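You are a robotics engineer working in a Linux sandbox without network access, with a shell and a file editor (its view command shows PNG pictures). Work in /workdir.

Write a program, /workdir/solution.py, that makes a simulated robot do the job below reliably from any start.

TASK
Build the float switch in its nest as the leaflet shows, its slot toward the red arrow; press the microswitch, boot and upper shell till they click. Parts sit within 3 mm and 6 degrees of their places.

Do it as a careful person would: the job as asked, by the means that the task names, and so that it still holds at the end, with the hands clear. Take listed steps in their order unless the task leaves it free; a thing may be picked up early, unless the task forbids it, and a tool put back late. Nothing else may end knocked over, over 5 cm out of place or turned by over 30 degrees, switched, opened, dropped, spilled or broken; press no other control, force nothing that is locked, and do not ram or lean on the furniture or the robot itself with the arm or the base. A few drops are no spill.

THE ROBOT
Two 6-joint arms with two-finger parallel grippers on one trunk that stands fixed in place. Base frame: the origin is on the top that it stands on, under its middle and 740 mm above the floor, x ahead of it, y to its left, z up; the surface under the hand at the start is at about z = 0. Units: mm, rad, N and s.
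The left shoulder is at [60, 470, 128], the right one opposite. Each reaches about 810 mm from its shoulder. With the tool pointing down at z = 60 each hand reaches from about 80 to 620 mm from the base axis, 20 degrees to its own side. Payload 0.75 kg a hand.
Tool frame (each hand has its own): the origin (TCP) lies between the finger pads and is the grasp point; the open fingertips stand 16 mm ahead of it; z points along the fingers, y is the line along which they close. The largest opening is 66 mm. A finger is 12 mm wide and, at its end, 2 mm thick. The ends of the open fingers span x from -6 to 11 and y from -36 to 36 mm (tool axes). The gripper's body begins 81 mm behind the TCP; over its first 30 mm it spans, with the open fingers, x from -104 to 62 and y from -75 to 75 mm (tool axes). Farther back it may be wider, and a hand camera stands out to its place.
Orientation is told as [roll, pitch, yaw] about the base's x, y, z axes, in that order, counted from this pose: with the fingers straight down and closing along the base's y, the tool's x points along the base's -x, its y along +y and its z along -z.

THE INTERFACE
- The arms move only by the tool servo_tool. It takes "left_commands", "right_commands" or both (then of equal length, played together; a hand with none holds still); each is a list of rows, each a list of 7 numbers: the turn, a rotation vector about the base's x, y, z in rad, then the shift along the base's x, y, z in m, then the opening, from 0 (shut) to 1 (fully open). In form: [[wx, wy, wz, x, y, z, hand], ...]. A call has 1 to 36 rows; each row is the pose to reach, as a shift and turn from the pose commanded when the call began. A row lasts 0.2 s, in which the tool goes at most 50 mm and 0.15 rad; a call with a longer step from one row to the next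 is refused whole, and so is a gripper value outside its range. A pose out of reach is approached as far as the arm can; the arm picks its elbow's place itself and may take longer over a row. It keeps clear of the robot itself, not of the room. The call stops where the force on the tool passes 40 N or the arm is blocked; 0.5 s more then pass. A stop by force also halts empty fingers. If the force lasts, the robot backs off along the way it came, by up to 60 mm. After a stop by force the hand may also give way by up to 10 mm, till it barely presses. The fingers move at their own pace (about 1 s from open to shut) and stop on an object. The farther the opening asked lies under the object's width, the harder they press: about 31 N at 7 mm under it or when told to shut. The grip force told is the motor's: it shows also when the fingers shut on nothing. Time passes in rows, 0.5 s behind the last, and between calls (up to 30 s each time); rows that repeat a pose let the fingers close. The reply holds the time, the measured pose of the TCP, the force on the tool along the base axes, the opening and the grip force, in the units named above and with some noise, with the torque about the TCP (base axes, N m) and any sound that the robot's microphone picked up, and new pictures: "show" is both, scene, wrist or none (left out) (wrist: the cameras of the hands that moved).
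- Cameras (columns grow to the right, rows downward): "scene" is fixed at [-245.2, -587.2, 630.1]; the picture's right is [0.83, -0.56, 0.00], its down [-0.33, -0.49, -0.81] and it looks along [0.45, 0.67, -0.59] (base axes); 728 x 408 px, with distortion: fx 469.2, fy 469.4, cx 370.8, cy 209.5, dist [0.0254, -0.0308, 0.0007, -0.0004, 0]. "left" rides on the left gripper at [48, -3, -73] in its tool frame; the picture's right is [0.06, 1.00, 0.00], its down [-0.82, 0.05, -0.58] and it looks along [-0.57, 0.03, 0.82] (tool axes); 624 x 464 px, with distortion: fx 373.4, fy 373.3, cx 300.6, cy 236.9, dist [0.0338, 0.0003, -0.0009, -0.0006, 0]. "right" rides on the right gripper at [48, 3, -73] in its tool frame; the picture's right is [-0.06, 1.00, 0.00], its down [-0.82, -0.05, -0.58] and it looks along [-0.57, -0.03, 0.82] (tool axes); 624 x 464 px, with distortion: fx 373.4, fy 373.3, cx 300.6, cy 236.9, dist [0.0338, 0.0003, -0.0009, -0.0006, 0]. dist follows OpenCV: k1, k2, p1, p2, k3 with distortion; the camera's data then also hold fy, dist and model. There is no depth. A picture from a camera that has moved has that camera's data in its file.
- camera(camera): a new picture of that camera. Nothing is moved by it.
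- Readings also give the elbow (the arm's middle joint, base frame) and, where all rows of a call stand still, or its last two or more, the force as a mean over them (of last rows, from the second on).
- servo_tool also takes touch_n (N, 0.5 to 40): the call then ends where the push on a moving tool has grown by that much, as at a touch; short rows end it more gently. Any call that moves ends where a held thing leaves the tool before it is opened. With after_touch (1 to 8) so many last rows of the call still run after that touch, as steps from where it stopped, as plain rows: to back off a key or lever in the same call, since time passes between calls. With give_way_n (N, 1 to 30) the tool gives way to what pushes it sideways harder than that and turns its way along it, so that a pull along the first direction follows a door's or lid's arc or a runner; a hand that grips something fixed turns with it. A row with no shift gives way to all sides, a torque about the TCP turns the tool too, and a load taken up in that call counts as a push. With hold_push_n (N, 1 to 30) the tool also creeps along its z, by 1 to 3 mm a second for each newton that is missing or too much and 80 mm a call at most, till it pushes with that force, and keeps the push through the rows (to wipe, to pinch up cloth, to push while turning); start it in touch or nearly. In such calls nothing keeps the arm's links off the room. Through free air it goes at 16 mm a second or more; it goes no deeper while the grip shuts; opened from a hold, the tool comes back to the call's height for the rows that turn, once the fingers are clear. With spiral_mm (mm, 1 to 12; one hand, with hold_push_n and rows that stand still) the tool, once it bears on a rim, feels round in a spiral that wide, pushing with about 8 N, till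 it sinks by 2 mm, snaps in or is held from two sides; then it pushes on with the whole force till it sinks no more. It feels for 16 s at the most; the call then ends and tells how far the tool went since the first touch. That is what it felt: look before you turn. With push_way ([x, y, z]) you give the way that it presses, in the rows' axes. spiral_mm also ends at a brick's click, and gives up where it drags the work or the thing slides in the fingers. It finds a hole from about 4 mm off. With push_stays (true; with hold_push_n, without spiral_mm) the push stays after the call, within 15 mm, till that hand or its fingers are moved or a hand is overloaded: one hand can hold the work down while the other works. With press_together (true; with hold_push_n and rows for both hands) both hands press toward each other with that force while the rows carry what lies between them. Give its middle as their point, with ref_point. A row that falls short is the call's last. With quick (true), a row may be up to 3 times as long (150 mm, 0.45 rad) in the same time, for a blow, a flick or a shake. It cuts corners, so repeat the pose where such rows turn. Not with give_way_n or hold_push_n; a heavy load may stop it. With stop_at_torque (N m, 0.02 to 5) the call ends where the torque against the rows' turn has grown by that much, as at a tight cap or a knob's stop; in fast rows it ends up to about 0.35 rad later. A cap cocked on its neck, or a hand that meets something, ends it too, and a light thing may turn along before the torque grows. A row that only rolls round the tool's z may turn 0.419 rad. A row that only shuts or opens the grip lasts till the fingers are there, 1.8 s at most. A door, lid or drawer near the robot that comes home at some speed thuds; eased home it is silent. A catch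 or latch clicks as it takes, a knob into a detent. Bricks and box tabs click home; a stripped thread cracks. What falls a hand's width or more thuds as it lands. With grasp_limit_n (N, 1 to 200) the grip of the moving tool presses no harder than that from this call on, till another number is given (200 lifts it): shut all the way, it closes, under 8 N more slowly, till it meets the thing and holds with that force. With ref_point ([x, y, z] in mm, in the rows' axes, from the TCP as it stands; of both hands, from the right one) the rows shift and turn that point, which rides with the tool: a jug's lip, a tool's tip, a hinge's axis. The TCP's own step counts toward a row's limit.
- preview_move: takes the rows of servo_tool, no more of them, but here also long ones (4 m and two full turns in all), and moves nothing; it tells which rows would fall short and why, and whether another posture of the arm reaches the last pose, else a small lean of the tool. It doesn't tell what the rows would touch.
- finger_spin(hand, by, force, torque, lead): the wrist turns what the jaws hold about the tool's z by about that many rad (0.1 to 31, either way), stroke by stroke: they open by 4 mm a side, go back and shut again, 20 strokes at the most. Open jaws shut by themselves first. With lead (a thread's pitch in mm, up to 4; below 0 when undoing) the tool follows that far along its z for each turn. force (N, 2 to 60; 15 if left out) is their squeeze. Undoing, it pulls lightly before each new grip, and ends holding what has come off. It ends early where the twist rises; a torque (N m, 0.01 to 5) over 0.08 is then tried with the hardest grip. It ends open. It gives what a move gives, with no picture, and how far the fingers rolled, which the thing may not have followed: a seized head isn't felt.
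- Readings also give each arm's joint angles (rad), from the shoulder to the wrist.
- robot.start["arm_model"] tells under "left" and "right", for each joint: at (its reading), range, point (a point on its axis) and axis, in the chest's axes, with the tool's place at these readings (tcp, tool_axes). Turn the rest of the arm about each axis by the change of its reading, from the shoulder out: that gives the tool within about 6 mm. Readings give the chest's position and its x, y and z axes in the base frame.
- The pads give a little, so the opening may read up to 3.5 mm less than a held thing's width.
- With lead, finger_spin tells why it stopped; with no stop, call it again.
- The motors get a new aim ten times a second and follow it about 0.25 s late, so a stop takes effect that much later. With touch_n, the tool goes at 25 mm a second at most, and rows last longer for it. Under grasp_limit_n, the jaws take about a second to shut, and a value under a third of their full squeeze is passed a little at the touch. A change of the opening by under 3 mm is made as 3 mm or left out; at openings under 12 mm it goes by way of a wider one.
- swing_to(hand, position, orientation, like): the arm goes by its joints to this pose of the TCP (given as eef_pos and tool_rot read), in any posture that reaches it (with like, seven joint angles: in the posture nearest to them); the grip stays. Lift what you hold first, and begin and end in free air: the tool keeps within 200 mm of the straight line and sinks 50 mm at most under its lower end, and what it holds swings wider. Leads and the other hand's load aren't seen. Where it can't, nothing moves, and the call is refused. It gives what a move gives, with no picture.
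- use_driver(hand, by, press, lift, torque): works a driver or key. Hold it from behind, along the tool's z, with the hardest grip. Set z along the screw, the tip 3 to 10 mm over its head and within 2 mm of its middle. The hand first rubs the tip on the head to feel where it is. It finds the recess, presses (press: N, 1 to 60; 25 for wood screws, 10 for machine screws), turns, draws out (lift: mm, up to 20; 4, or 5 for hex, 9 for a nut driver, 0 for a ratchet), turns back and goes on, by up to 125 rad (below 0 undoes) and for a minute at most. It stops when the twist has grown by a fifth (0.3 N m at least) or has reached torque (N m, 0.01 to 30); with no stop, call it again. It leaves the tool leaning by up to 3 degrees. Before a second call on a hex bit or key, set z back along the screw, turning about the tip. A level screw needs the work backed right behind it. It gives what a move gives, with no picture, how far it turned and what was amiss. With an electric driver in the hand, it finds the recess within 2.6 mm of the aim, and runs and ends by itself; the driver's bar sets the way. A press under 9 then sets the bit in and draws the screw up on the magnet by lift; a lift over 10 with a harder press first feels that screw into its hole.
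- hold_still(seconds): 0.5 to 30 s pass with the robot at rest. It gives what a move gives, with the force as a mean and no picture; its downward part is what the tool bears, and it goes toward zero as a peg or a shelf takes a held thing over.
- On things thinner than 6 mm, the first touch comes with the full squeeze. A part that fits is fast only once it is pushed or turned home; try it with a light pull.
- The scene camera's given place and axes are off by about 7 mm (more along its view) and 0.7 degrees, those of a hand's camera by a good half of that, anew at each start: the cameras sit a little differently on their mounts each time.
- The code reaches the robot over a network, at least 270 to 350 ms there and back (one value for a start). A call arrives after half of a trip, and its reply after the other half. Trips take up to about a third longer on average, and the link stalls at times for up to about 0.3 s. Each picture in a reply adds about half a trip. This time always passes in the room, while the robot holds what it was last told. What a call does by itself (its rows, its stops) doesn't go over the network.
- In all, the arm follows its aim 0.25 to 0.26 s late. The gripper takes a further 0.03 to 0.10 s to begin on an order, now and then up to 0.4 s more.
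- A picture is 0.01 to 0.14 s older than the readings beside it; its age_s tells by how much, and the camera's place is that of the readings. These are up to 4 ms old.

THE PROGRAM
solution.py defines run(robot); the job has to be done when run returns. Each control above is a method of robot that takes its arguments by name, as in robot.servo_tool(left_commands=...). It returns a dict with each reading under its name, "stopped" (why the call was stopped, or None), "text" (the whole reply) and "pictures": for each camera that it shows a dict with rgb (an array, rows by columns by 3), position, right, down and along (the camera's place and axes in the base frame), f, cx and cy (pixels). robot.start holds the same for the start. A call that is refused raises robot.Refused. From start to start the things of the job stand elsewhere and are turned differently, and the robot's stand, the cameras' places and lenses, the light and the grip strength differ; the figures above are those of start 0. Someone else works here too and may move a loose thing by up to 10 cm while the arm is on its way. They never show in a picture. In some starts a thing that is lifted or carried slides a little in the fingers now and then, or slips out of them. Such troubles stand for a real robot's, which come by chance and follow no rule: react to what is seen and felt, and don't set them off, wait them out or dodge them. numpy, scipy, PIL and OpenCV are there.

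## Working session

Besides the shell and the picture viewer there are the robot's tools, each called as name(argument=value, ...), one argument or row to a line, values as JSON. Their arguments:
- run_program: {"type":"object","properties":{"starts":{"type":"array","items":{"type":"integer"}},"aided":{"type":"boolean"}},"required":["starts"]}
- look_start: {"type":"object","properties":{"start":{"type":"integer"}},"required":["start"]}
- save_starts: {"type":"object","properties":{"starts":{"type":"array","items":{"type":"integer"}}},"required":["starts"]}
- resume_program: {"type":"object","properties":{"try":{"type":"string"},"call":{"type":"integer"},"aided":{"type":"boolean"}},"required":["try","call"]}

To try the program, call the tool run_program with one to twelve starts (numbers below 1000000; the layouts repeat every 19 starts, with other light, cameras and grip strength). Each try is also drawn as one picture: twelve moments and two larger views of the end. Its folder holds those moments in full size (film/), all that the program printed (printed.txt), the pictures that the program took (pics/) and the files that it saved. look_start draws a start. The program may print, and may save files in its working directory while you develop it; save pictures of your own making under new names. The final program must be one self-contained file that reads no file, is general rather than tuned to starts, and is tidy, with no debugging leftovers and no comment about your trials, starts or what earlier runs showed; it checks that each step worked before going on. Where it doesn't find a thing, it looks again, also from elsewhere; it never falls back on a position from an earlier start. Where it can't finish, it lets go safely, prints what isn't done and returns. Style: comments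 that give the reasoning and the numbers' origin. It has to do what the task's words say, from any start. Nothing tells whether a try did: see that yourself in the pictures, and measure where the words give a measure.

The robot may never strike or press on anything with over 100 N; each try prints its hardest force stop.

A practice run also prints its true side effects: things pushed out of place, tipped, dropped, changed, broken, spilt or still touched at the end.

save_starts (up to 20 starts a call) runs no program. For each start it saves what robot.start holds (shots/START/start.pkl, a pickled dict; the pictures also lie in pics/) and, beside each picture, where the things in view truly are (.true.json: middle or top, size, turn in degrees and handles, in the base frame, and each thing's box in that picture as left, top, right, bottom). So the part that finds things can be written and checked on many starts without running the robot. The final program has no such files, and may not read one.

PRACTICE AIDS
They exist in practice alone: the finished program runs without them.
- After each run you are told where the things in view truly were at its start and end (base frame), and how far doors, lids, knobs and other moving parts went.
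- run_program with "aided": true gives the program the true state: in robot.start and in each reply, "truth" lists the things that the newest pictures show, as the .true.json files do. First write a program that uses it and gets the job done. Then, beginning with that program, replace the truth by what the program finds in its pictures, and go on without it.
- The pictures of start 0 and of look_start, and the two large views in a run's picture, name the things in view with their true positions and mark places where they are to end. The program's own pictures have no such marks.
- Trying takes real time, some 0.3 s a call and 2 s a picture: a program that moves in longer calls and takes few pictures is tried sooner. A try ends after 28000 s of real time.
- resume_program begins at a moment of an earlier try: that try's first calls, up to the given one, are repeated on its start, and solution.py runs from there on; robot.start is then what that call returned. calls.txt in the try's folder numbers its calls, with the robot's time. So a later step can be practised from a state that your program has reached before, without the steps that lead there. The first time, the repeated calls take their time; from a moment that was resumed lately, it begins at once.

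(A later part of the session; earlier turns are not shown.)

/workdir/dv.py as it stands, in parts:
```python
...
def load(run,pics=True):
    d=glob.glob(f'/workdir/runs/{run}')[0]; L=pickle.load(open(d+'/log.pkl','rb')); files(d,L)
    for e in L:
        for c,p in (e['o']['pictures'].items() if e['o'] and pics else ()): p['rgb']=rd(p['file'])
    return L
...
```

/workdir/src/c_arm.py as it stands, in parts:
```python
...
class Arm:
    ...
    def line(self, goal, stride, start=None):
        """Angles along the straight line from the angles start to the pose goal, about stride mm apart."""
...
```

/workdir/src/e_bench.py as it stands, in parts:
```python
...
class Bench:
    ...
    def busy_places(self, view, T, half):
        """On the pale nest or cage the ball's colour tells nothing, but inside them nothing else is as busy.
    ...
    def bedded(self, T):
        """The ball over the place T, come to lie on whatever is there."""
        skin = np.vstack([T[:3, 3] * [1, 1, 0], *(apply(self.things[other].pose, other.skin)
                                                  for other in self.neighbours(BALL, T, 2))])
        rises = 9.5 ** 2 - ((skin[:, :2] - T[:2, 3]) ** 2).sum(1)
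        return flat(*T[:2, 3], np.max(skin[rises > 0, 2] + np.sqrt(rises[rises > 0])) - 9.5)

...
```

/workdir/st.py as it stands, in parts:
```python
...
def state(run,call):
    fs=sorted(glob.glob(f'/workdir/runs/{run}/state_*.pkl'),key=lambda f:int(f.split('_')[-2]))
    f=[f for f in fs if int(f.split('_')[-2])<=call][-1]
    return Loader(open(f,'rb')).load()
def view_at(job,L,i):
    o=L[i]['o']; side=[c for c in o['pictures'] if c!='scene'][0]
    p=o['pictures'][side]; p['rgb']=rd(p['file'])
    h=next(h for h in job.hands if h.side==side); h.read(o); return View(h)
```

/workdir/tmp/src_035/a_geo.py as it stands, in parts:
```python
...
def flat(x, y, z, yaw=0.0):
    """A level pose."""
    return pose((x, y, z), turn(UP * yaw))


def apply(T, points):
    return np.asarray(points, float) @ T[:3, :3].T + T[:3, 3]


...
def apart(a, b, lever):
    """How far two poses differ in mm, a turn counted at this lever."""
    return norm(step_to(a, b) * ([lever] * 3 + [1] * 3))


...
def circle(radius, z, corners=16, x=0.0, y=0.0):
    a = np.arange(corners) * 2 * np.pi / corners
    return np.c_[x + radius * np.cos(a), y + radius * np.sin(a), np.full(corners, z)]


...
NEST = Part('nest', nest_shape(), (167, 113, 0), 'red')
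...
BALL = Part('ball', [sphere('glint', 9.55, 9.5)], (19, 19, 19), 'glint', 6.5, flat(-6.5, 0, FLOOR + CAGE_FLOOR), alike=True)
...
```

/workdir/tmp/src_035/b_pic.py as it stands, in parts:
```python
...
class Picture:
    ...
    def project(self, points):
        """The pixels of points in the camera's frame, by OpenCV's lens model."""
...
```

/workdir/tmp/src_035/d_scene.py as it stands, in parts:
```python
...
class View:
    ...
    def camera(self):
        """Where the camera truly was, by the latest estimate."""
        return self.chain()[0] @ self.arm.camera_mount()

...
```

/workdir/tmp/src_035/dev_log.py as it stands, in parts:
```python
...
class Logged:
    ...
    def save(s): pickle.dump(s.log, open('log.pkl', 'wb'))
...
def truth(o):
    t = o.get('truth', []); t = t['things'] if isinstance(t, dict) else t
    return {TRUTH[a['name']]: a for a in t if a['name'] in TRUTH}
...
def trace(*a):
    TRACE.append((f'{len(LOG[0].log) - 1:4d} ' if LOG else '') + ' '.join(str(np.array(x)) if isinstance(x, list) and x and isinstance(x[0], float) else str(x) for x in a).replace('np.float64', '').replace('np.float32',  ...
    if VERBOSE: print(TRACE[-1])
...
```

View /workdir/runs/036_start15/film.png

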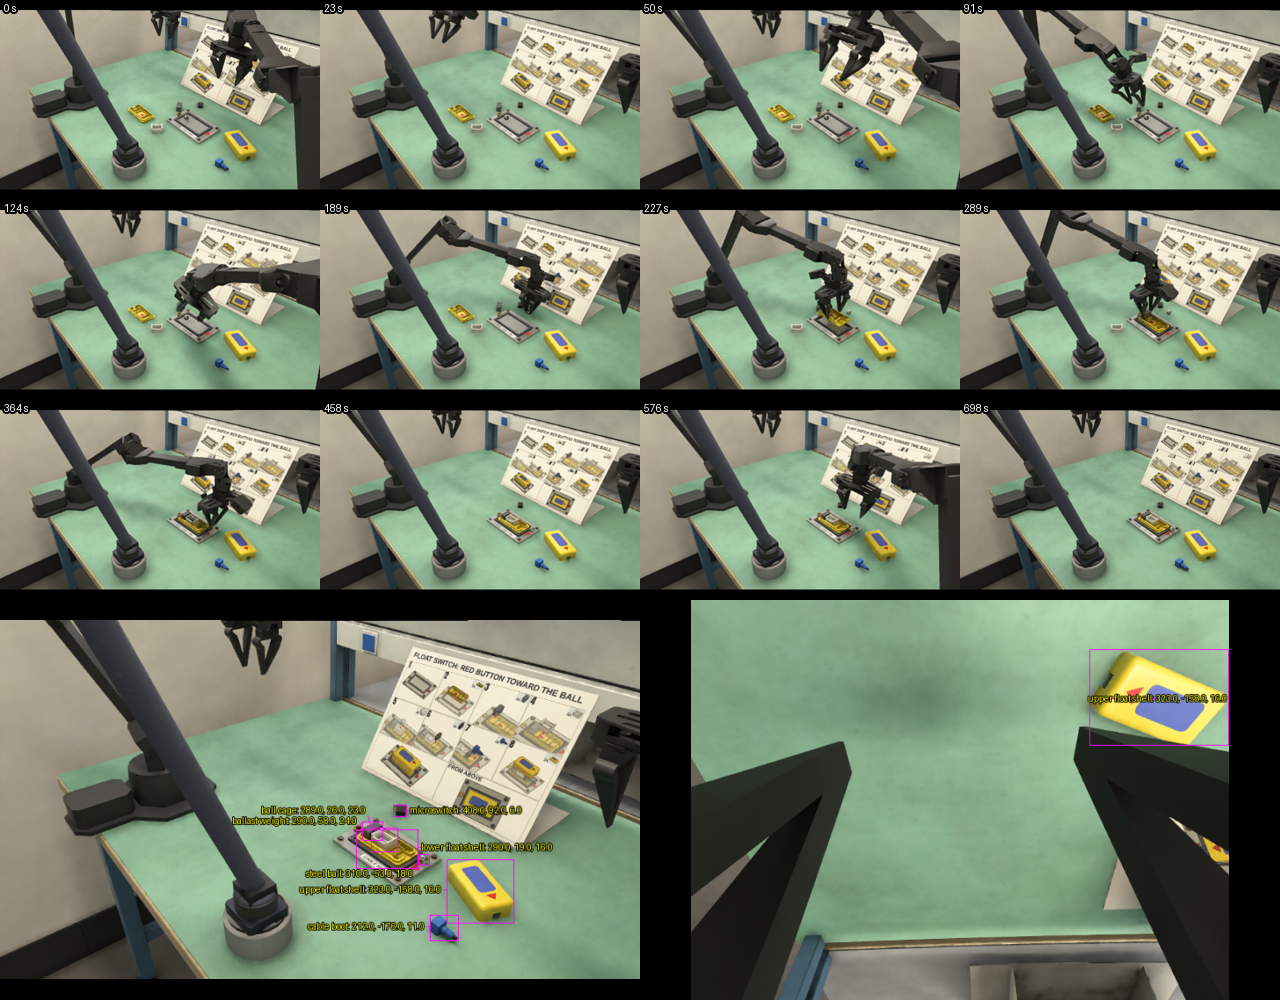

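```bash
cd /workdir && cat st.py && cat src/b_pic.py
```

```text
# load a saved job state and make Views from logged pictures
from dv import *
class Loader(pickle.Unpickler):
    def persistent_load(s, k):
        return globals()[k[1]] if k[0] == 'class' else next(p for p in ORDER + [NEST, LEAFLET] if p.name == k[1]) if k[0] == 'part' else None
def state(run,call):
    fs=sorted(glob.glob(f'/workdir/runs/{run}/state_*.pkl'),key=lambda f:int(f.split('_')[-2]))
    f=[f for f in fs if int(f.split('_')[-2])<=call][-1]
    return Loader(open(f,'rb')).load()
def view_at(job,L,i):
    o=L[i]['o']; side=[c for c in o['pictures'] if c!='scene'][0]
    p=o['pictures'][side]; p['rgb']=rd(p['file'])
    h=next(h for h in job.hands if h.side==side); h.read(o); return View(h)


# ---------------------------------------------------------------- pictures

class Picture:
    """One hand-camera picture: its lens, its colours, and where the fingers cover it."""

    def __init__(self, data):
        self.focal, self.centre = np.array([data['f'], data.get('fy', data['f'])]), np.array([data['cx'], data['cy']])
        self.lens = np.array(data.get('dist', np.zeros(5)), float)
        self.rgb = np.asarray(data['rgb'])
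        self.size = np.array(self.rgb.shape[1::-1])
        self.covered = np.zeros(self.rgb.shape[:2], np.uint8)

    def project(self, points):
        """The pixels of points in the camera's frame, by OpenCV's lens model."""
        k1, k2, p1, p2, k3 = self.lens
        x, y = (points[..., k] / np.maximum(points[..., 2], 1) for k in (0, 1))
        r2 = np.minimum(x * x + y * y, 2)
        scale = 1 + r2 * (k1 + r2 * (k2 + r2 * k3))
        return np.stack([x * scale + 2 * p1 * x * y + p2 * (r2 + 2 * x * x),
                         y * scale + 2 * p2 * x * y + p1 * (r2 + 2 * y * y)], -1) * self.focal + self.centre

    def paint(self, mask, mesh, T, margin):
        """Add a mesh's silhouette, widened by margin pixels, to a mask."""
        shape = np.zeros_like(mask)
        triangles = mesh.front(T)
        for triangle in self.project(triangles[triangles[..., 2].min(1) > 5]):
            cv2.fillConvexPoly(shape, np.round(triangle).astype(np.int32), 1)
        mask |= cv2.dilate(shape, np.ones((2 * margin + 1,) * 2))

    def usable(self, pixels, mask=None):
        """Which pixels lie in the picture and outside the mask (if none is given: the fingers)."""
        inside = ((pixels > 2) & (pixels < self.size - 3)).all(-1)
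        u, v = np.moveaxis(np.clip(np.round(pixels), 0, self.size - 1).astype(int), -1, 0)
        return inside & ((self.covered if mask is None else mask)[v, u] == 0)

    @lru_cache(2)
    def lab(self):
        """The picture in Lab colours, blurred just enough to take out the grain."""
        return cv2.cvtColor(cv2.GaussianBlur(self.rgb.astype(np.float32) / 255, (0, 0), 0.7), cv2.COLOR_RGB2Lab)

    def tones(self):
        """Greenness, warmth and brightness as log ratios, to which light and colour cast only add."""
        red, green, blue = cv2.split(np.log(cv2.GaussianBlur(self.rgb.astype(np.float32), (0, 0), 0.9) + 8))
        return np.dstack([green - (red + blue) / 2, red - blue, (red + green + blue) / 3])

    def table_tone(self):
        """The tones of the green table top, which serve as white balance; None if under a tenth shows it."""
        tones = self.tones()[::3, ::3].reshape(-1, 3)
        green = tones[(tones[:, 0] > 0.1) & (abs(tones[:, 1]) < 0.35) & (tones[:, 2] > 4.2)]
        return np.median(green, 0) if len(green) > 0.1 * len(tones) else None

    def colours(self, table_tone):
        """How far (0 to 1) each pixel has each colour. Against the table, grey things are 0.2 less green and
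        0.1 warmer, and the hand's shadow is up to 0.6 darker. Glare leaves yellow only 0.35 warmer and blue
        only 0.1 colder and 0.3 less green; the upper shell's blue label it may turn quite white."""
        green, warm, bright = cv2.split(self.tones() - table_tone)
        greenish, black = ramp(green, -0.13, -0.07), ramp(bright, -0.5, -0.8) * ramp(abs(warm), 0.6, 0.4)
        table = greenish * ramp(abs(warm), 0.35, 0.2) * ramp(bright, -0.9, -0.7)
        grey, hot = (1 - greenish) * ramp(abs(warm - 0.1), 0.45, 0.3), ramp(warm + 0.4 * green, 0.24, 0.42)
        red, blue = hot * ramp(green, -0.25, -0.4), ramp(warm + 1.5 * green, -0.38, -0.54)
        dull, white = np.maximum(grey, black), grey * ramp(bright, -0.1, 0.1)
        # The ball mirrors the room: it has contrast in all directions, where an edge has it in one.
        across, down = (cv2.Sobel(bright, -1, *order) / 8 for order in ((1, 0), (0, 1)))
        xx, xy, yy = (cv2.GaussianBlur(square, (0, 0), 3) for square in (across ** 2, across * down, down ** 2))
        busy = np.sqrt(np.maximum((xx + yy) / 2 - np.hypot((xx - yy) / 2, xy), 0)) * dull
        return dict(table=table, red=red, blue=blue, yellow=hot - red, steel=grey, pale=grey * (1 - black), dull=dull,
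                    brass=np.maximum(hot - red, grey * ramp(bright, 0, 0.2)), label=np.maximum(blue, white),
                    busy=busy, glint=np.minimum(dull, ramp(busy, 0.008, 0.02)))


def sample(image, pixels):
    pixels = pixels.astype(np.float32)
    return cv2.remap(image, pixels[..., 0], pixels[..., 1], cv2.INTER_LINEAR, borderMode=cv2.BORDER_REPLICATE)


class EdgeFit:
    """Fits a mesh's pose T in the camera's frame to the edges in a picture. share tells how much of the mesh
    is neither hidden by the screens (triangles) nor masked, score how much of that lies on contrast."""

    def __init__(self, picture, mesh, T, screens=(), mask=None):
        self.picture, self.T = picture, T
        points, ways, outline = mesh.edges_seen(T, screens)
        keep = picture.usable(picture.project(apply(T, points)), mask) & (apply(T, points)[:, 2] > 15)
        self.points, self.ways, self.outline = points[keep], ways[keep], outline[keep]
        self.share = keep.sum() / max(len(mesh.edges_seen(T)[0]), 1)
        self.score = 0.0

    def profiles(self, reach):
        """The contrast across each edge point, in half-pixel steps out to reach pixels."""
        points = apply(self.T, self.points)
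        pixels = self.picture.project(points)
        along = self.picture.project(points + 0.2 * self.ways @ self.T[:3, :3].T) - pixels
        along /= norm(along, axis=1, keepdims=True) + 1e-9
        across = along[:, ::-1] * [-1, 1]
        steps = np.arange(-2 * reach - 1, 2 * reach + 2) / 2
        line = pixels[:, None] + steps[:, None] * across[:, None]
        tones = sum(sample(self.picture.lab(), line + k * along[:, None]) for k in (-1.3, 0, 1.3)) / 3
        return points, across, norm(tones[:, 2:] - tones[:, :-2], axis=2)

    def slide(self, reach):
        """Try every shift in the picture up to reach pixels and take the one that puts most edges on
        contrast. That keeps the fine fit from settling on a neighbouring, parallel edge."""
        span = int(1.5 * reach) + 2
        points, across, contrast = self.profiles(span)
        shifts = np.mgrid[-reach:reach + 1, -reach:reach + 1].reshape(2, -1).T
        shifts = shifts[norm(shifts, axis=1) <= reach]
        # The root counts a faint edge nearly as much as a glaring one.
        columns = np.round(2 * (across @ shifts.T + span)).astype(int)
        gain = np.take_along_axis(np.sqrt(np.minimum(contrast, 12)), columns, 1)
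        best = shifts[np.argmax(gain.mean(0) * (1 - 0.08 * (norm(shifts, axis=1) / reach) ** 2))]
        self.T = nudged(self.T, np.r_[0, 0, 0, best / self.picture.focal * points[:, 2].mean(), 0])

    def refine(self, prior, doubt, widths=(3, 2, 1.5, 1, 1)):
        """Robust Gauss-Newton steps toward the edges within so many pixels, held to the prior pose by
        the covariance doubt. Leaves what the edges alone tell in .weight and .pull."""
        stiffness = inv(doubt)
        for width in widths:
            reach = int(2.5 * width) + 2
            points, across, contrast = self.profiles(reach)
            before, here, after = contrast[:, :-2], contrast[:, 1:-1], contrast[:, 2:]
            steps = np.arange(1 - 2 * reach, 2 * reach) / 2
            # Grain makes contrasts of about 1; from 5 on it is surely an edge. A parabola gives the peak's exact place.
            peaks = (here >= after) & (here > before) & (here > 1.2)
            appeal = peaks * np.sqrt(here) * np.exp(-steps ** 2 / (2 * width ** 2))
            best = np.arange(len(points)), appeal.argmax(1)
            offset = steps[best[1]] + 0.25 * (before - after)[best] / np.minimum((before - 2 * here + after)[best], -1e-6)
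            trust = (appeal[best] > 0) * np.minimum(here[best] / 5, 1)
            offset *= trust > 0
            slope = across * self.picture.focal / points[:, 2:]
            slope = np.c_[slope, -(slope * points[:, :2]).sum(1) / points[:, 2]]
            J, rest = np.c_[cross(points - self.T[:3, 3], slope), slope], offset
            for _ in range(4):
                # Points on one edge err together, so each counts as if it were 1.5 pixels unsure.
                weights = trust / (1 + (rest / (0.6 * width)) ** 2) / max(1.5, width) ** 2
                self.weight, pull = (J.T * weights) @ J, J.T @ (weights * offset)
                step = np.linalg.solve(self.weight + stiffness, pull + stiffness @ step_to(prior, self.T))
                rest = offset - J @ step
            self.T, self.pull = nudged(self.T, step), pull - self.weight @ step
        # A crease between two faces of one colour shows only in some light.
        self.score = float(np.average(trust * np.exp(-rest ** 2 / 2), weights=np.where(self.outline, 1, 0.35)))
        return self

    def verdict(self):
        """What the edges alone tell: a step from the fitted pose, and its covariance."""
        doubt = inv(self.weight + np.diag(np.repeat([0.3, 30], 3) ** -2))
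        # Blur and bevels make a thing look some 0.3 mm too large or small, which reads as distance.
        size = np.ptp(self.points, axis=0).max()
        ray = np.r_[0, 0, 0, self.T[:3, 3] * 0.4 / size]
        return doubt @ self.pull, doubt + np.outer(ray, ray) + np.diag([0.3 / size] * 3 + [0.08] * 3) ** 2

    def settle(self, loose, doubt, prior=None):
        """Slide and refine from a pose that may be loose mm off; the score stays 0 if too little shows."""
        if len(self.points) > (15 if self.share > 0.15 else 50):
            reach = int(loose * self.picture.focal[0] / self.T[2, 3])
            if reach > 1:
                self.slide(min(reach, 45))
            widths = (6, 4, 3, 2, 2, 1.5, 1, 1)[0 if loose > 6 else 1 if loose > 2.5 else 2:]
            self.refine(self.T if prior is None else prior, doubt, widths)
        return self


def rested(part, T):
    """The pose nearest to T in which a part lies flat on the table."""
    up = T[:3, np.argmax(abs(T[2, :3]))]
    up = up * np.sign(up[2])
    axis = cross(up, UP)
    R = turn(axis / np.sinc(np.arcsin(norm(axis)) / np.pi)) @ T[:3, :3]
    x, y, _ = apply(T, part.middle) - R @ part.middle
    return pose((x, y, -(part.feet @ R[2]).min()), R)


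def resting_poses(part, tumbled):
    """The ways a part may lie, with its middle over the origin. Only the microswitch is laid out on its side,
    and only the small blocks tumble when they fall."""
    quarters = [(0, 0), (0, 1), (0, -1), (1, 0), (-1, 0), (2, 0)]
    if not tumbled or part in (NEST, LOWER, UPPER, BALL):
        quarters = [(0, 1) if part is SWITCH else (0, 0)]
    turns = [turn(np.array([x, y, 0]) * np.pi / 2) for x, y in quarters]
    return [np.eye(4) if R[2, 2] > 0.9 else rested(part, pose(-R @ part.middle, R)) for R in turns]


def stencil(part, T, eye, level, grain, radius):
    """What a part at T looks like from eye, cast onto a level plane: weights for each colour and
    for a ring round it, in a square of 2 * radius + 1 cells. Small marks get the root of their share."""
    mesh = part.look
    corners, middles = apply(T, mesh.corners), apply(T, mesh.middles)
    cast = eye[:2] + (corners[:, :2] - eye[:2]) * (eye[2] - level) / (eye[2] - corners[:, 2:])
    cells = np.round((cast / grain + radius) * 8).astype(np.int32)
    normals = mesh.normals @ T[:3, :3].T
    labels, names = np.zeros((2 * radius + 1,) * 2, np.uint8), [None]
    for k in np.argsort(middles[:, 2]):
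        if normals[k] @ (eye - middles[k]) > 0:
            # Upright steel faces mirror the table, so only the top tells anything.
            colour = None if mesh.colours[k] == 'steel' and normals[k, 2] < 0.9 else mesh.colours[k]
            names += [colour] * (colour not in names)
            cv2.fillConvexPoly(labels, cells[mesh.faces[k]], 1 + names.index(colour), cv2.LINE_8, 3)
    layers = {name: labels == 1 + k for k, name in enumerate(names) if name}
    away = cv2.distanceTransform((labels == 0).astype(np.uint8), cv2.DIST_L2, 3)
    layers['ring'] = (away > 1.2) & (away < 4)
    layers = {name: layer for name, layer in layers.items() if layer.sum() > 3}
    total = sum(np.sqrt(layer.sum()) for layer in layers.values())
    return {name: (layer / np.sqrt(layer.sum()) / total).astype(np.float32) for name, layer in layers.items()}


def search(picture, colours, camera, part, rests, mask, where, floor=0.0):
    """Poses (best first, with a score from -1 to 1) at which a part's colours match the picture, among the
    places that where(x, y) allows. The picture is laid flat onto the table in tiles, and each that has the
    part's colour is compared with the part in each resting pose, at every 10 degrees."""
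    # Cells are about a pixel wide, but larger for large parts, to save time.
    level, grain = floor + max(part.size[2], 16) / 2, max(part.reach / 26, camera[2, 3] / 350, 0.6)
    tile = max(50, 2.5 * part.reach)
    eye, to_camera = camera[:3, 3], inv(camera)

    def seen_at(x, y):
        points = apply(to_camera, np.stack([x, y, np.full_like(x, level)], -1))
        pixels = picture.project(points)
        return pixels, picture.usable(pixels, mask) & (points[..., 2] > 20)
    x, y = np.mgrid[-60:520:3.0, -460:460:3.0]  # the table between the arms' feet, up to the leaflet
    pixels, usable = seen_at(x, y)
    hits = usable & where(x, y) & (sample(colours[part.colour], pixels) > 0.6)
    tiles, counts = np.unique(np.round(np.c_[x[hits], y[hits]] / tile), axis=0, return_counts=True)
    radius, found = int((part.reach * 1.1 + part.size[2] * 0.5) / grain) + 5, []
    half = radius + int((tile / 2 + part.reach * (0.9 if part is NEST else 0.4)) / grain)
    for middle in tiles[counts > 2] * tile:
        y, x = np.mgrid[-half:half + 1, -half:half + 1] * grain + middle[::-1, None, None]
        pixels, usable = seen_at(x, y)
        names = {*part.mesh.colours, 'table'} - {None}
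        votes = {name: (2 * sample(colours[name], pixels) - 1) * usable for name in names}
        votes['ring'] = votes['table'] if floor == 0 else -votes[part.colour]
        yaws = [0] if part is BALL else np.arange(0, np.pi if part is WEIGHT else 2 * np.pi, np.pi / 18)
        for rest in rests:
            for yaw in yaws:
                T = flat(0, 0, floor, yaw) @ rest
                layers = stencil(part, T, eye - [*middle, 0], level, grain, radius)
                fit = sum(cv2.matchTemplate(votes[name], layer, cv2.TM_CCORR) for name, layer in layers.items())
                _, score, _, (column, row) = cv2.minMaxLoc(fit)
                at = x[row + radius, column + radius], y[row + radius, column + radius]
                found += [(score, flat(*at, 0) @ T)] * bool(where(*at))
    return sorted(found, key=lambda entry: -entry[0])
```

```bash
cd /workdir && cat > plate.py <<'E'
# the plate search on the experiment's pictures
from st import *
from PIL import Image, ImageDraw
def views(run, calls):
    L=load(run,False)
    for i in calls:
        e=L[i]
        if not e['o'] or not e['o']['pictures']: continue
        job=state(run,i); v=view_at(job,L,i); tr=truth(e['o'])
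        yield i,job,v,tr
if __name__=='__main__':
    tiles=[]
    for run,calls,true in (('036_start15',[113,159,160,161,162,163,168,181],(311.5,-54,8)),('036_start16',[121,138,139,184,185,186,207,359],(315.3,92,8)),('036_start2',[108,127,128,129,130,131],(345,7.3,8)),('036_start11',[128,148],(237.7,-60.1,11.3))):
        for i,job,v,tr in views(run,calls):
            B=job.bench; B.things.pop(BALL,None)
            T0=flat(*true); c=v.picture.project(apply(inv(v.camera())@T0,BALL.middle))
            out=[]
            for busy,T in B.busy_places(v,B.things[NEST].pose,(80,53)):
                T1=T
                for loose in (5,2):
                    fit=B.fit(v,BALL,B.bedded(T),loose,0.001); T=v.camera()@fit.T
                out.append((round(busy,3),round(norm(T1[:2,3]-true[:2])),round(norm(T[:2,3]-true[:2])),round(fit.score,2),round(fit.share,2)))
            f=B.fit(v,BALL,T0,2,0.001)
            print(run,i,'d',round(apart(v.camera(),T0,0)),'true fit',round(f.score,2),round(f.share,2),[o for o in out if o[1]<15 or o[2]<8],'max false',max([o[3] for o in out if o[2]>8 and o[0]>.038 and o[4]>.6],default=0), 'rank', [k for k,o in enumerate(out) if o[1]<15])
            im=Image.fromarray(v.picture.rgb).crop((int(c[0])-80,int(c[1])-80,int(c[0])+80,int(c[1])+80)).resize((240,240),Image.LANCZOS); ImageDraw.Draw(im).text((2,2),f'{run[-7:]} {i}',fill='red'); tiles.append(im)
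    W=Image.new('RGB',(240*6,240*((len(tiles)+5)//6)))
    for k,t in enumerate(tiles): W.paste(t,(240*(k%6),240*(k//6)))
    W.save('tmp/plate.png')
E
python plate.py 2>&1 | sed 's/np.float64//g'
```

```text
036_start15 113 d 145 true fit 0.53 1.0 [(0.051, 3, 1, 0.64, (1.0)), (0.023, 8, 3, 0.45, (1.0)), (0.017, 12, 12, 0.35, (1.0)), (0.016, 9, 8, 0.31, (1.0))] max false 0 rank [0, 1, 2, 3]
036_start15 159 d 148 true fit 0.7 1.0 [(0.032, 3, 1, 0.71, (1.0)), (0.016, 8, 5, 0.4, (1.0)), (0.015, 9, 9, 0.35, (1.0)), (0.012, 13, 9, 0.42, (1.0))] max false 0 rank [0, 2, 3, 5]
036_start15 160 d 171 true fit 0.45 1.0 [(0.036, 3, 0, 0.46, (1.0)), (0.024, 8, 1, 0.5, (1.0)), (0.024, 13, 9, 0.35, (1.0)), (0.022, 13, 7, 0.42, (1.0)), (0.013, 11, 14, 0.34, (1.0))] max false 0 rank [0, 2, 3, 4, 6]
036_start15 161 d 285 true fit 0.63 1.0 [(0.045, 3, 2, 0.64, (1.0)), (0.034, 8, 11, 0.39, (1.0)), (0.033, 14, 16, 0.37, (1.0)), (0.029, 13, 17, 0.47, (1.0))] max false 0.38 rank [0, 2, 4, 6]
036_start15 162 d 171 true fit 0.74 1.0 [(0.04, 3, 0, 0.75, (1.0)), (0.024, 7, 9, 0.39, (1.0))] max false 0.26 rank [1, 6]
036_start15 163 d 147 true fit 0.6 1.0 [(0.04, 3, 0, 0.61, (1.0)), (0.026, 14, 9, 0.38, (1.0))] max false 0.38 rank [1, 3]
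036_start15 168 d 145 true fit 0.7 1.0 [(0.031, 2, 0, 0.7, (1.0)), (0.014, 9, 11, 0.39, (1.0)), (0.014, 10, 9, 0.37, (1.0)), (0.012, 12, 10, 0.41, (1.0))] max false 0 rank [0, 3, 4, 7]
036_start15 181 d 145 true fit 0.61 1.0 [(0.034, 2, 1, 0.62, (1.0)), (0.017, 8, 7, 0.49, (1.0)), (0.016, 12, 14, 0.25, (1.0)), (0.014, 10, 9, 0.25, (1.0))] max false 0 rank [0, 3, 4, 6]
036_start16 121 d 146 true fit 0.73 1.0 [(0.065, 2, 0, 0.73, (1.0)), (0.036, 8, 9, 0.39, (0.97)), (0.033, 12, 15, 0.29, (0.77)), (0.027, 12, 12, 0.23, (0.9))] max false 0.44 rank [0, 2, 4, 6]
036_start16 138 d 235 true fit 0.53 0.79 [(0.057, 6, 3, 0.62, (0.77)), (0.052, 13, 16, 0.36, (1.0)), (0.028, 6, 7, 0.56, (0.67)), (0.025, 7, 11, 0.28, (1.0))] max false 0.36 rank [0, 1, 4, 6]
036_start16 139 d 208 true fit 0.0 0.0 [] max false 0.43 rank []
036_start16 184 d 210 true fit 0.77 0.33 [(0.032, 13, 10, 0.49, (0.51)), (0.017, 14, 17, 0.42, (0.45))] max false 0 rank [0, 3]
036_start16 185 d 306 true fit 0.57 1.0 [(0.054, 2, 0, 0.58, (1.0)), (0.044, 11, 11, 0.52, (1.0)), (0.039, 9, 5, 0.51, (1.0))] max false 0.52 rank [0, 1, 2]
036_start16 186 d 240 true fit 0.66 0.85 [(0.061, 2, 1, 0.65, (0.95)), (0.057, 14, 10, 0.4, (1.0)), (0.046, 8, 9, 0.57, (0.89)), (0.027, 14, 13, 0.41, (0.71))] max false 0.57 rank [0, 1, 3, 7]
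036_start16 207 d 213 true fit 0.79 0.33 [(0.032, 13, 11, 0.55, (0.47))] max false 0 rank [0]
036_start16 359 d 237 true fit 0.7 0.83 [(0.058, 2, 1, 0.7, (0.83)), (0.053, 14, 10, 0.42, (1.0)), (0.045, 8, 8, 0.56, (0.88))] max false 0.42 rank [0, 1, 3]
036_start2 108 d 146 true fit 0.66 1.0 [(0.054, 2, 1, 0.61, (1.0)), (0.022, 11, 9, 0.37, (1.0)), (0.016, 10, 10, 0.3, (1.0)), (0.014, 12, 12, 0.33, (1.0))] max false 0 rank [0, 3, 4, 6]
036_start2 127 d 160 true fit 0.62 1.0 [(0.051, 2, 0, 0.61, (1.0)), (0.022, 10, 7, 0.32, (1.0)), (0.018, 10, 11, 0.31, (1.0))] max false 0 rank [0, 3, 4]
036_start2 128 d 173 true fit 0.63 1.0 [(0.052, 2, 0, 0.63, (1.0)), (0.025, 10, 7, 0.33, (1.0)), (0.018, 11, 11, 0.32, (1.0)), (0.016, 12, 12, 0.36, (1.0))] max false 0 rank [0, 3, 5, 6]
036_start2 129 d 280 true fit 0.7 1.0 [(0.062, 3, 0, 0.71, (1.0)), (0.034, 12, 13, 0.39, (1.0)), (0.034, 10, 10, 0.42, (1.0))] max false 0 rank [0, 3, 4]
036_start2 130 d 171 true fit 0.76 1.0 [(0.057, 2, 0, 0.76, (1.0)), (0.033, 8, 5, 0.48, (1.0))] max false 0.49 rank [0, 6]
036_start2 131 d 160 true fit 0.87 1.0 [(0.062, 3, 0, 0.87, (1.0)), (0.044, 7, 0, 0.87, (1.0))] max false 0.38 rank [4, 6]
036_start11 128 d 144 true fit 0.61 1.0 [(0.053, 3, 1, 0.57, (1.0)), (0.024, 7, 3, 0.59, (1.0)), (0.021, 8, 12, 0.35, (1.0)), (0.015, 12, 14, 0.3, (0.99))] max false 0 rank [0, 1, 2, 5]
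036_start11 148 d 157 true fit 0.82 1.0 [(0.053, 3, 1, 0.82, (1.0)), (0.033, 8, 10, 0.37, (1.0))] max false 0.25 rank [1, 3]
```

View /workdir/tmp/plate.png

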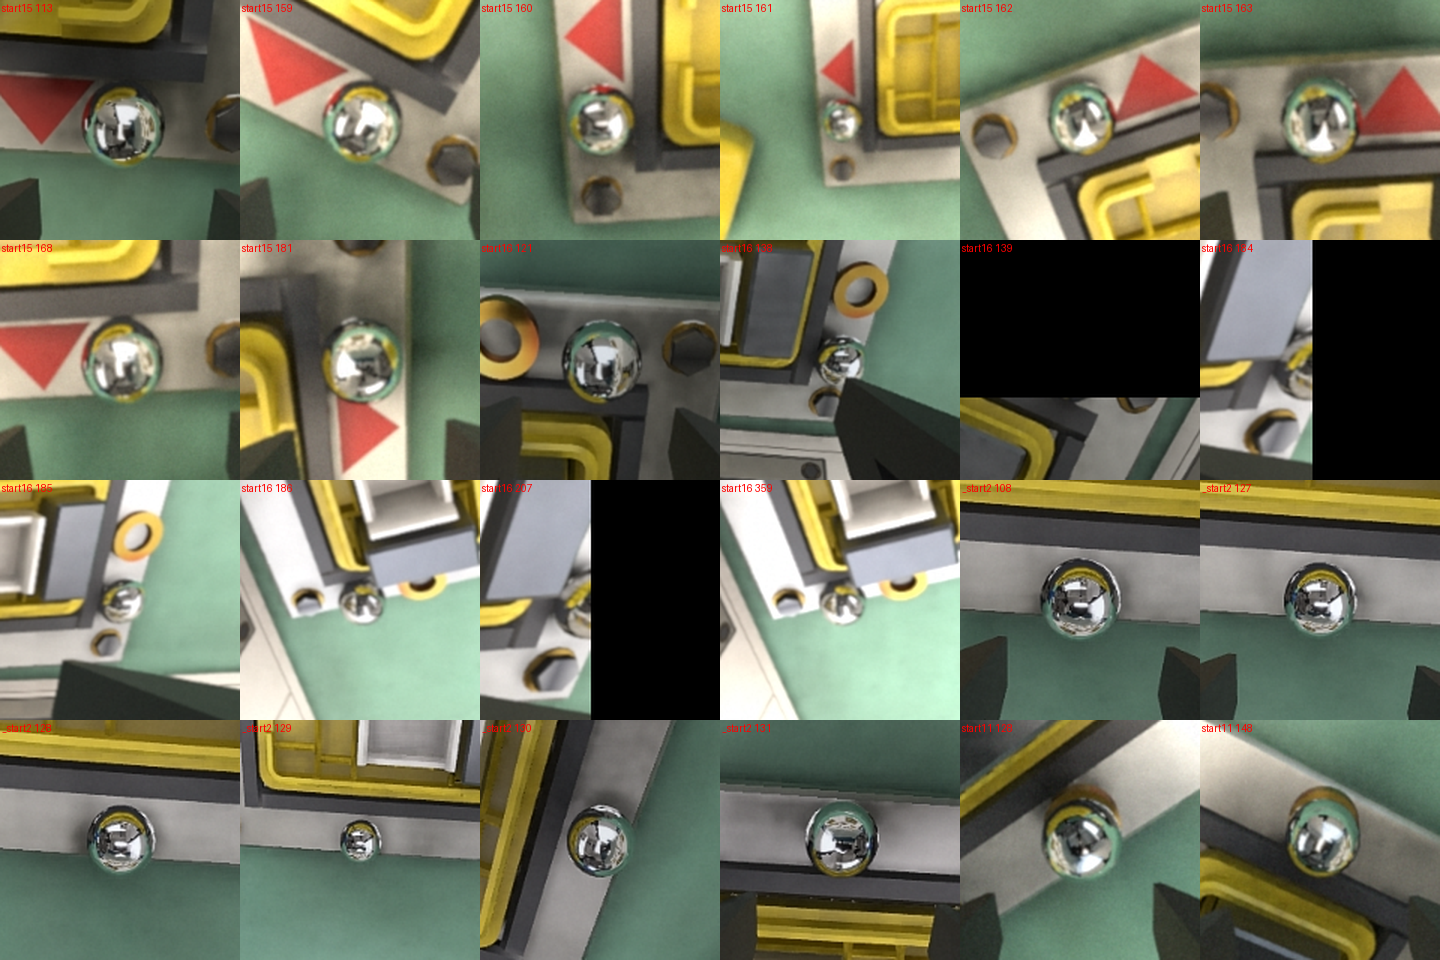

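```bash
cd /workdir && cat > plate2.py <<'E'
# all candidates of the plate search in logged views, with the truth
from st import *
rows=[]; t0=time.time()
for d in sorted(sum((glob.glob(f'runs/{r}_*') for r in sys.argv[1:]),[])):
    run=d.split('/')[1]; L=load(run,False)
    first=min(int(f.split('_')[-2]) for f in glob.glob(f'runs/{run}/state_*.pkl'))
    last=None
    for i,e in enumerate(L):
        if not e['o']: continue
        tr=truth(e['o'])
        if BALL in tr: last=np.array(tr[BALL]['centre'])
        if i<7 or not e['o']['pictures'] or not(e['tag'] in('survey','nest','pick ball','check ball','in cage') or e['tag'].startswith('find')): continue
        job=state(run,max(i,first)); B=job.bench; B.things.pop(BALL,None)
        v=view_at(job,L,i)
        if v.table_tone is None: continue
        N=B.things[NEST].pose
        if apart(v.camera(),N,0)>400: continue
        for rank,(busy,T) in enumerate(B.busy_places(v,N,(80,53))):
            if busy<0.024: break
            T1=T
            for loose in (5,2):
                fit=B.fit(v,BALL,B.bedded(T),loose,0.001); T=v.camera()@fit.T
            T=B.bedded(T)
            rows.append(dict(run=run,i=i,tag=e['tag'],rank=rank,busy=busy,score=fit.score,share=fit.share,d=apart(v.camera(),T,0),at=(inv(N)@T)[:3,3],at0=(inv(N)@T1)[:3,3],err=norm(T[:2,3]-last[:2]) if last is not None else 999,built=len(B.built),steep=(v.camera()[2,3]-T[2,3])/apart(v.camera(),T,0)))
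pickle.dump(rows,open(f'tmp/plate2_{sys.argv[1]}.pkl','wb')); print(len(rows),time.time()-t0)
E
(python plate2.py 035 036 & python plate2.py 022 021; wait) 2>&1 | tail
```

```text
3523 88.10055184364319
3677 90.63231539726257
```

```bash
cd /workdir && sed -n '/^NEST/,/^LEAFLET/p' src/a_geo.py; python - <<'E'
import pickle, numpy as np, cv2
R=pickle.load(open('tmp/plate2_035.pkl','rb'))+pickle.load(open('tmp/plate2_022.pkl','rb'))
R=[r for r in R if r['share']>0.6]
pos=[r for r in R if r['err']<8]; neg=[r for r in R if r['err']>22]
print(len(pos),len(neg))
im=np.full((1000,1400,3),255,np.uint8)
for k,(lo,hi) in enumerate(((0,200),(200,300))):
  for r in neg+pos:
    if not lo<r['d']<=hi: continue
    c=(0,160,0) if r['err']<8 else (0,0,255)
    cv2.circle(im,(int(700*k+r['busy']*6000),int(500-r['score']*500)),2,c,-1)
    if r['score']>0.45: cv2.circle(im,(int(700*k+350+r['at'][0]*3.5),int(750-r['at'][1]*3.5)),int(1+(r['score']-.45)*15),c,1)
  for b in (0.03,0.04,0.05,0.06): cv2.line(im,(int(700*k+b*6000),0),(int(700*k+b*6000),500),(200,200,200))
  for s in (.4,.5,.6,.7): cv2.line(im,(700*k,int(500-500*s)),(700*k+700,int(500-500*s)),(200,200,200))
  for hx,hy in ((83.5,56.5),(63.5,37.5),(55.5,29.5)): cv2.rectangle(im,(int(700*k+350-hx*3.5),int(750-hy*3.5)),(int(700*k+350+hx*3.5),int(750+hy*3.5)),(0,0,0))
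cv2.imwrite('tmp/plate2.png',im)
E
```

```text
NEST_TOP = 8.0                     # the nest's plate, over the table
FLOOR = 4.1                        # the lower shell's, over its underside
CAGE_FLOOR, CAGE_SIDE = 3.0, 16.7  # over the cage's underside

# The places are the middles of the lower shell's pockets. As in the leaflet, both shells' arrows point to the
# nest's, the weight lies at the far end, the microswitch's button faces the ball and the cable leaves by the slot.
NEST = Part('nest', nest_shape(), (167, 113, 0), 'red')
LOWER = Part('lower shell', lower_shape(), (110, 58, 15), 'yellow', 5.8)
WEIGHT = Part('weight', [block('steel', 9, 18, 24)], (18, 36, 24), 'steel', 13.5, flat(-38.5, 0, FLOOR), alike=True)
CAGE = Part('cage', cage_shape(), (39, 28, 22), 'pale', 9.5, flat(-6.5, 0, FLOOR), alike=True)
BALL = Part('ball', [sphere('glint', 9.55, 9.5)], (19, 19, 19), 'glint', 6.5, flat(-6.5, 0, FLOOR + CAGE_FLOOR), alike=True)
SWITCH = Part('microswitch', switch_shape(), (12, 28, 20), 'dull', 9.5, flat(22.5, 0, FLOOR, np.pi), clicks=True)
BOOT = Part('boot', boot_shape(), (16, 20, 22), 'blue', 10.5, flat(40, 0, FLOOR), clicks=True)
UPPER = Part('upper shell', upper_shape(), (110, 58, 31), 'yellow', 11.0, flat(0, 0, 9), clicks=True)
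ORDER = [LOWER, WEIGHT, CAGE, BALL, SWITCH, BOOT, UPPER]

SWITCH.feet = SWITCH.feet[SWITCH.feet[:, 0] < 6.5]  # the button gives way under it
# The ball's rim mirrors what it lies on and so hardly shows; the half of its picture that mirrors the room does.
BALL.look = Mesh([loft(None, [circle(10, 8)]), sphere('glint', 6.6, 13)])
# The leaflet's origin is the middle of its front foot; it leans away along x. Its place is found only
# to about 15 mm, so the hand keeps clear of a larger one.
LEAFLET = Part('leaflet', [beam('pale', 1, -210, 210, [(0, 0), (193, 0), (193, 265)])], (193, 420, 265), 'pale')
445 6039
```

View /workdir/tmp/plate2.png

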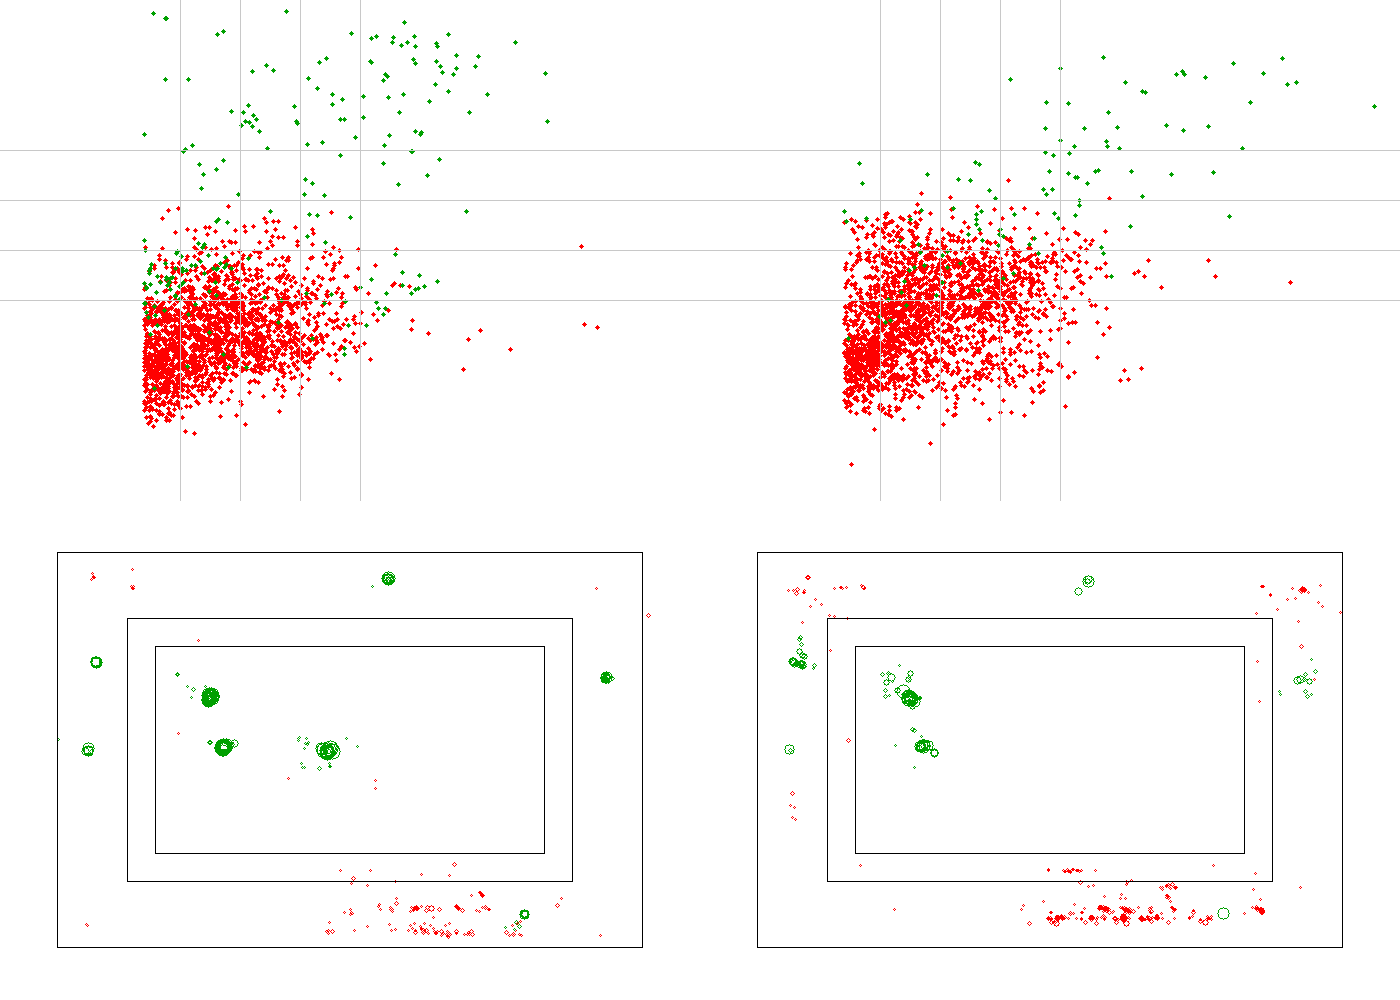

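```bash
cd /workdir && python - <<'E'
import pickle, numpy as np
R=pickle.load(open('tmp/plate2_035.pkl','rb'))+pickle.load(open('tmp/plate2_022.pkl','rb'))
R=[r for r in R if r['share']>0.6 and r['d']<260 and r['busy']>0.028]
marked=lambda r: r['at'][1]<-33 or (abs(r['at'][0])>50 and r['at'][1]>35)
for m in (0,1):
    neg=sorted([r for r in R if r['err']>22 and marked(r)==m],key=lambda r:-r['score'])
    print('marked',m,len(neg))
    for r in neg[:8]: print('  ',r['run'],r['i'],r['tag'],round(r['score'],2),round(r['busy'],3),round(r['d']),r['at'].round(),round(r['steep'],2))
# per view: best candidate when ball on the margin
from collections import defaultdict
V=defaultdict(list)
for r in R: V[r['run'],r['i']].append(r)
for k,v in V.items():
    if k[0].startswith('036') and any(r['err']<8 and (abs(r['at'][0])>60 or abs(r['at'][1])>35) for r in v):
        b=max([r for r in v if r['err']<15],key=lambda r:r['score']); print(k,b['tag'],round(b['score'],2),round(b['busy'],3),round(b['err'],1),round(b['d']))
E
```

```text
marked 0 611
   022_start50 33 nest 0.54 0.03 234 [-58.   3.   5.] 0.69
   036_start2 29 nest 0.52 0.032 239 [72. 29.  0.] 0.66
   036_start16 182 pick ball 0.52 0.038 182 [ 30. -33.  10.] 0.83
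   036_start11 153 pick ball 0.51 0.097 129 [-49.   5.  28.] 0.81
   036_start15 102 in cage 0.5 0.033 198 [-18.  -8.   6.] 0.65
   035_start1026 109 pick ball 0.48 0.061 228 [-74. -19.  -0.] 0.49
   021_start38 103 pick ball 0.48 0.063 229 [-73. -20.  -0.] 0.5
   021_start38 98 pick ball 0.47 0.064 237 [-73. -16.   2.] 0.57
marked 1 2888
   036_start2 27 nest 0.6 0.068 218 [ 22. -46.   0.] 0.78
   021_start38 25 nest 0.59 0.036 226 [ 21. -48.  -0.] 0.99
   021_start44 28 nest 0.59 0.038 184 [ 23. -45.   1.] 0.88
   035_start1139 32 nest 0.59 0.046 224 [ 21. -48.  -0.] 0.99
   035_start1189 27 nest 0.58 0.054 241 [ 60. -46.   0.] 0.72
   036_start2 36 nest 0.58 0.03 171 [ 22. -51.  -0.] 0.92
   035_start1156 31 nest 0.58 0.042 222 [ 21. -48.  -0.] 0.99
   021_start43 36 nest 0.58 0.028 175 [ 21. -52.  -0.] 0.92
('036_start11', 122) in cage 0.51 0.054 5.1 132
('036_start11', 128) in cage 0.57 0.053 5.4 143
('036_start11', 146) find ball 0.54 0.05 5.1 221
('036_start11', 147) find ball 0.72 0.06 4.7 241
('036_start11', 148) pick ball 0.82 0.053 4.2 156
('036_start11', 149) pick ball 0.76 0.057 4.4 133
('036_start11', 150) pick ball 0.74 0.07 4.6 117
('036_start13', 127) in cage 0.53 0.079 12.9 118
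('036_start13', 132) in cage 0.74 0.069 1.6 130
('036_start13', 150) find ball 0.79 0.061 1.9 208
('036_start13', 152) pick ball 0.71 0.064 1.6 144
('036_start13', 153) pick ball 0.7 0.069 1.8 118
('036_start13', 154) pick ball 0.68 0.073 1.7 104
('036_start13', 157) pick ball 0.4 0.044 5.1 122
('036_start15', 113) in cage 0.64 0.051 2.7 145
('036_start15', 131) find ball 0.69 0.062 1.4 246
('036_start15', 133) pick ball 0.5 0.034 2.1 161
('036_start15', 134) find ball 0.41 0.036 2.4 171
('036_start15', 136) find ball 0.56 0.036 3.5 168
('036_start15', 157) find ball 0.69 0.059 1.5 243
('036_start15', 159) pick ball 0.71 0.032 2.4 148
('036_start15', 160) find ball 0.46 0.036 2.0 172
('036_start15', 162) find ball 0.75 0.04 1.8 171
('036_start15', 163) pick ball 0.61 0.04 1.7 147
('036_start15', 164) find ball 0.47 0.037 2.4 173
('036_start15', 166) find ball 0.75 0.042 2.0 173
('036_start15', 168) pick ball 0.7 0.031 2.2 145
('036_start15', 169) find ball 0.46 0.037 2.1 174
('036_start15', 171) find ball 0.77 0.041 1.8 172
('036_start15', 172) pick ball 0.66 0.036 2.1 147
('036_start15', 173) find ball 0.46 0.036 2.0 172
('036_start15', 175) find ball 0.74 0.043 1.9 172
('036_start15', 177) pick ball 0.7 0.031 2.1 147
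('036_start15', 178) find ball 0.47 0.038 2.0 175
('036_start15', 180) find ball 0.76 0.041 1.9 172
('036_start15', 181) pick ball 0.62 0.034 2.4 145
('036_start15', 183) find ball 0.44 0.036 2.3 174
('036_start15', 185) find ball 0.79 0.041 2.2 173
('036_start15', 186) pick ball 0.67 0.033 2.5 145
('036_start15', 187) find ball 0.46 0.039 2.0 173
('036_start15', 189) find ball 0.77 0.042 1.8 173
('036_start15', 190) pick ball 0.68 0.037 2.2 146
('036_start15', 192) find ball 0.46 0.036 2.1 175
('036_start15', 194) find ball 0.75 0.042 2.0 172
('036_start16', 121) in cage 0.73 0.065 1.0 146
('036_start16', 138) find ball 0.62 0.057 3.9 233
('036_start16', 186) find ball 0.65 0.061 0.5 241
('036_start16', 204) find ball 0.61 0.058 3.6 231
('036_start16', 209) find ball 0.64 0.063 2.3 238
('036_start16', 229) find ball 0.55 0.054 10.6 234
('036_start16', 234) find ball 0.59 0.063 2.0 238
('036_start16', 259) find ball 0.68 0.046 0.4 214
('036_start16', 261) find ball 0.63 0.065 2.6 233
('036_start16', 279) find ball 0.56 0.06 0.8 231
('036_start16', 282) find ball 0.57 0.046 2.1 209
('036_start16', 284) find ball 0.66 0.066 2.6 236
('036_start16', 307) find ball 0.53 0.045 2.9 210
('036_start16', 309) find ball 0.65 0.063 1.1 237
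('036_start16', 334) find ball 0.64 0.043 1.1 212
('036_start16', 336) find ball 0.6 0.046 9.9 225
('036_start16', 354) find ball 0.57 0.059 0.7 234
('036_start16', 357) find ball 0.67 0.047 0.7 213
('036_start16', 359) find ball 0.7 0.058 2.0 235
('036_start16', 361) pick ball 0.76 0.061 1.0 161
('036_start16', 362) pick ball 0.8 0.072 0.9 136
('036_start16', 363) pick ball 0.76 0.091 0.8 119
('036_start2', 108) in cage 0.61 0.054 5.7 146
('036_start2', 125) find ball 0.6 0.063 5.6 230
('036_start2', 126) find ball 0.8 0.058 5.8 222
('036_start2', 127) pick ball 0.61 0.051 6.2 160
('036_start2', 128) find ball 0.63 0.052 5.9 173
('036_start2', 130) find ball 0.76 0.057 6.3 171
('036_start2', 131) pick ball 0.87 0.062 6.5 160
('036_start2', 132) pick ball 0.81 0.067 6.3 133
('036_start2', 133) pick ball 0.73 0.07 6.5 119
```

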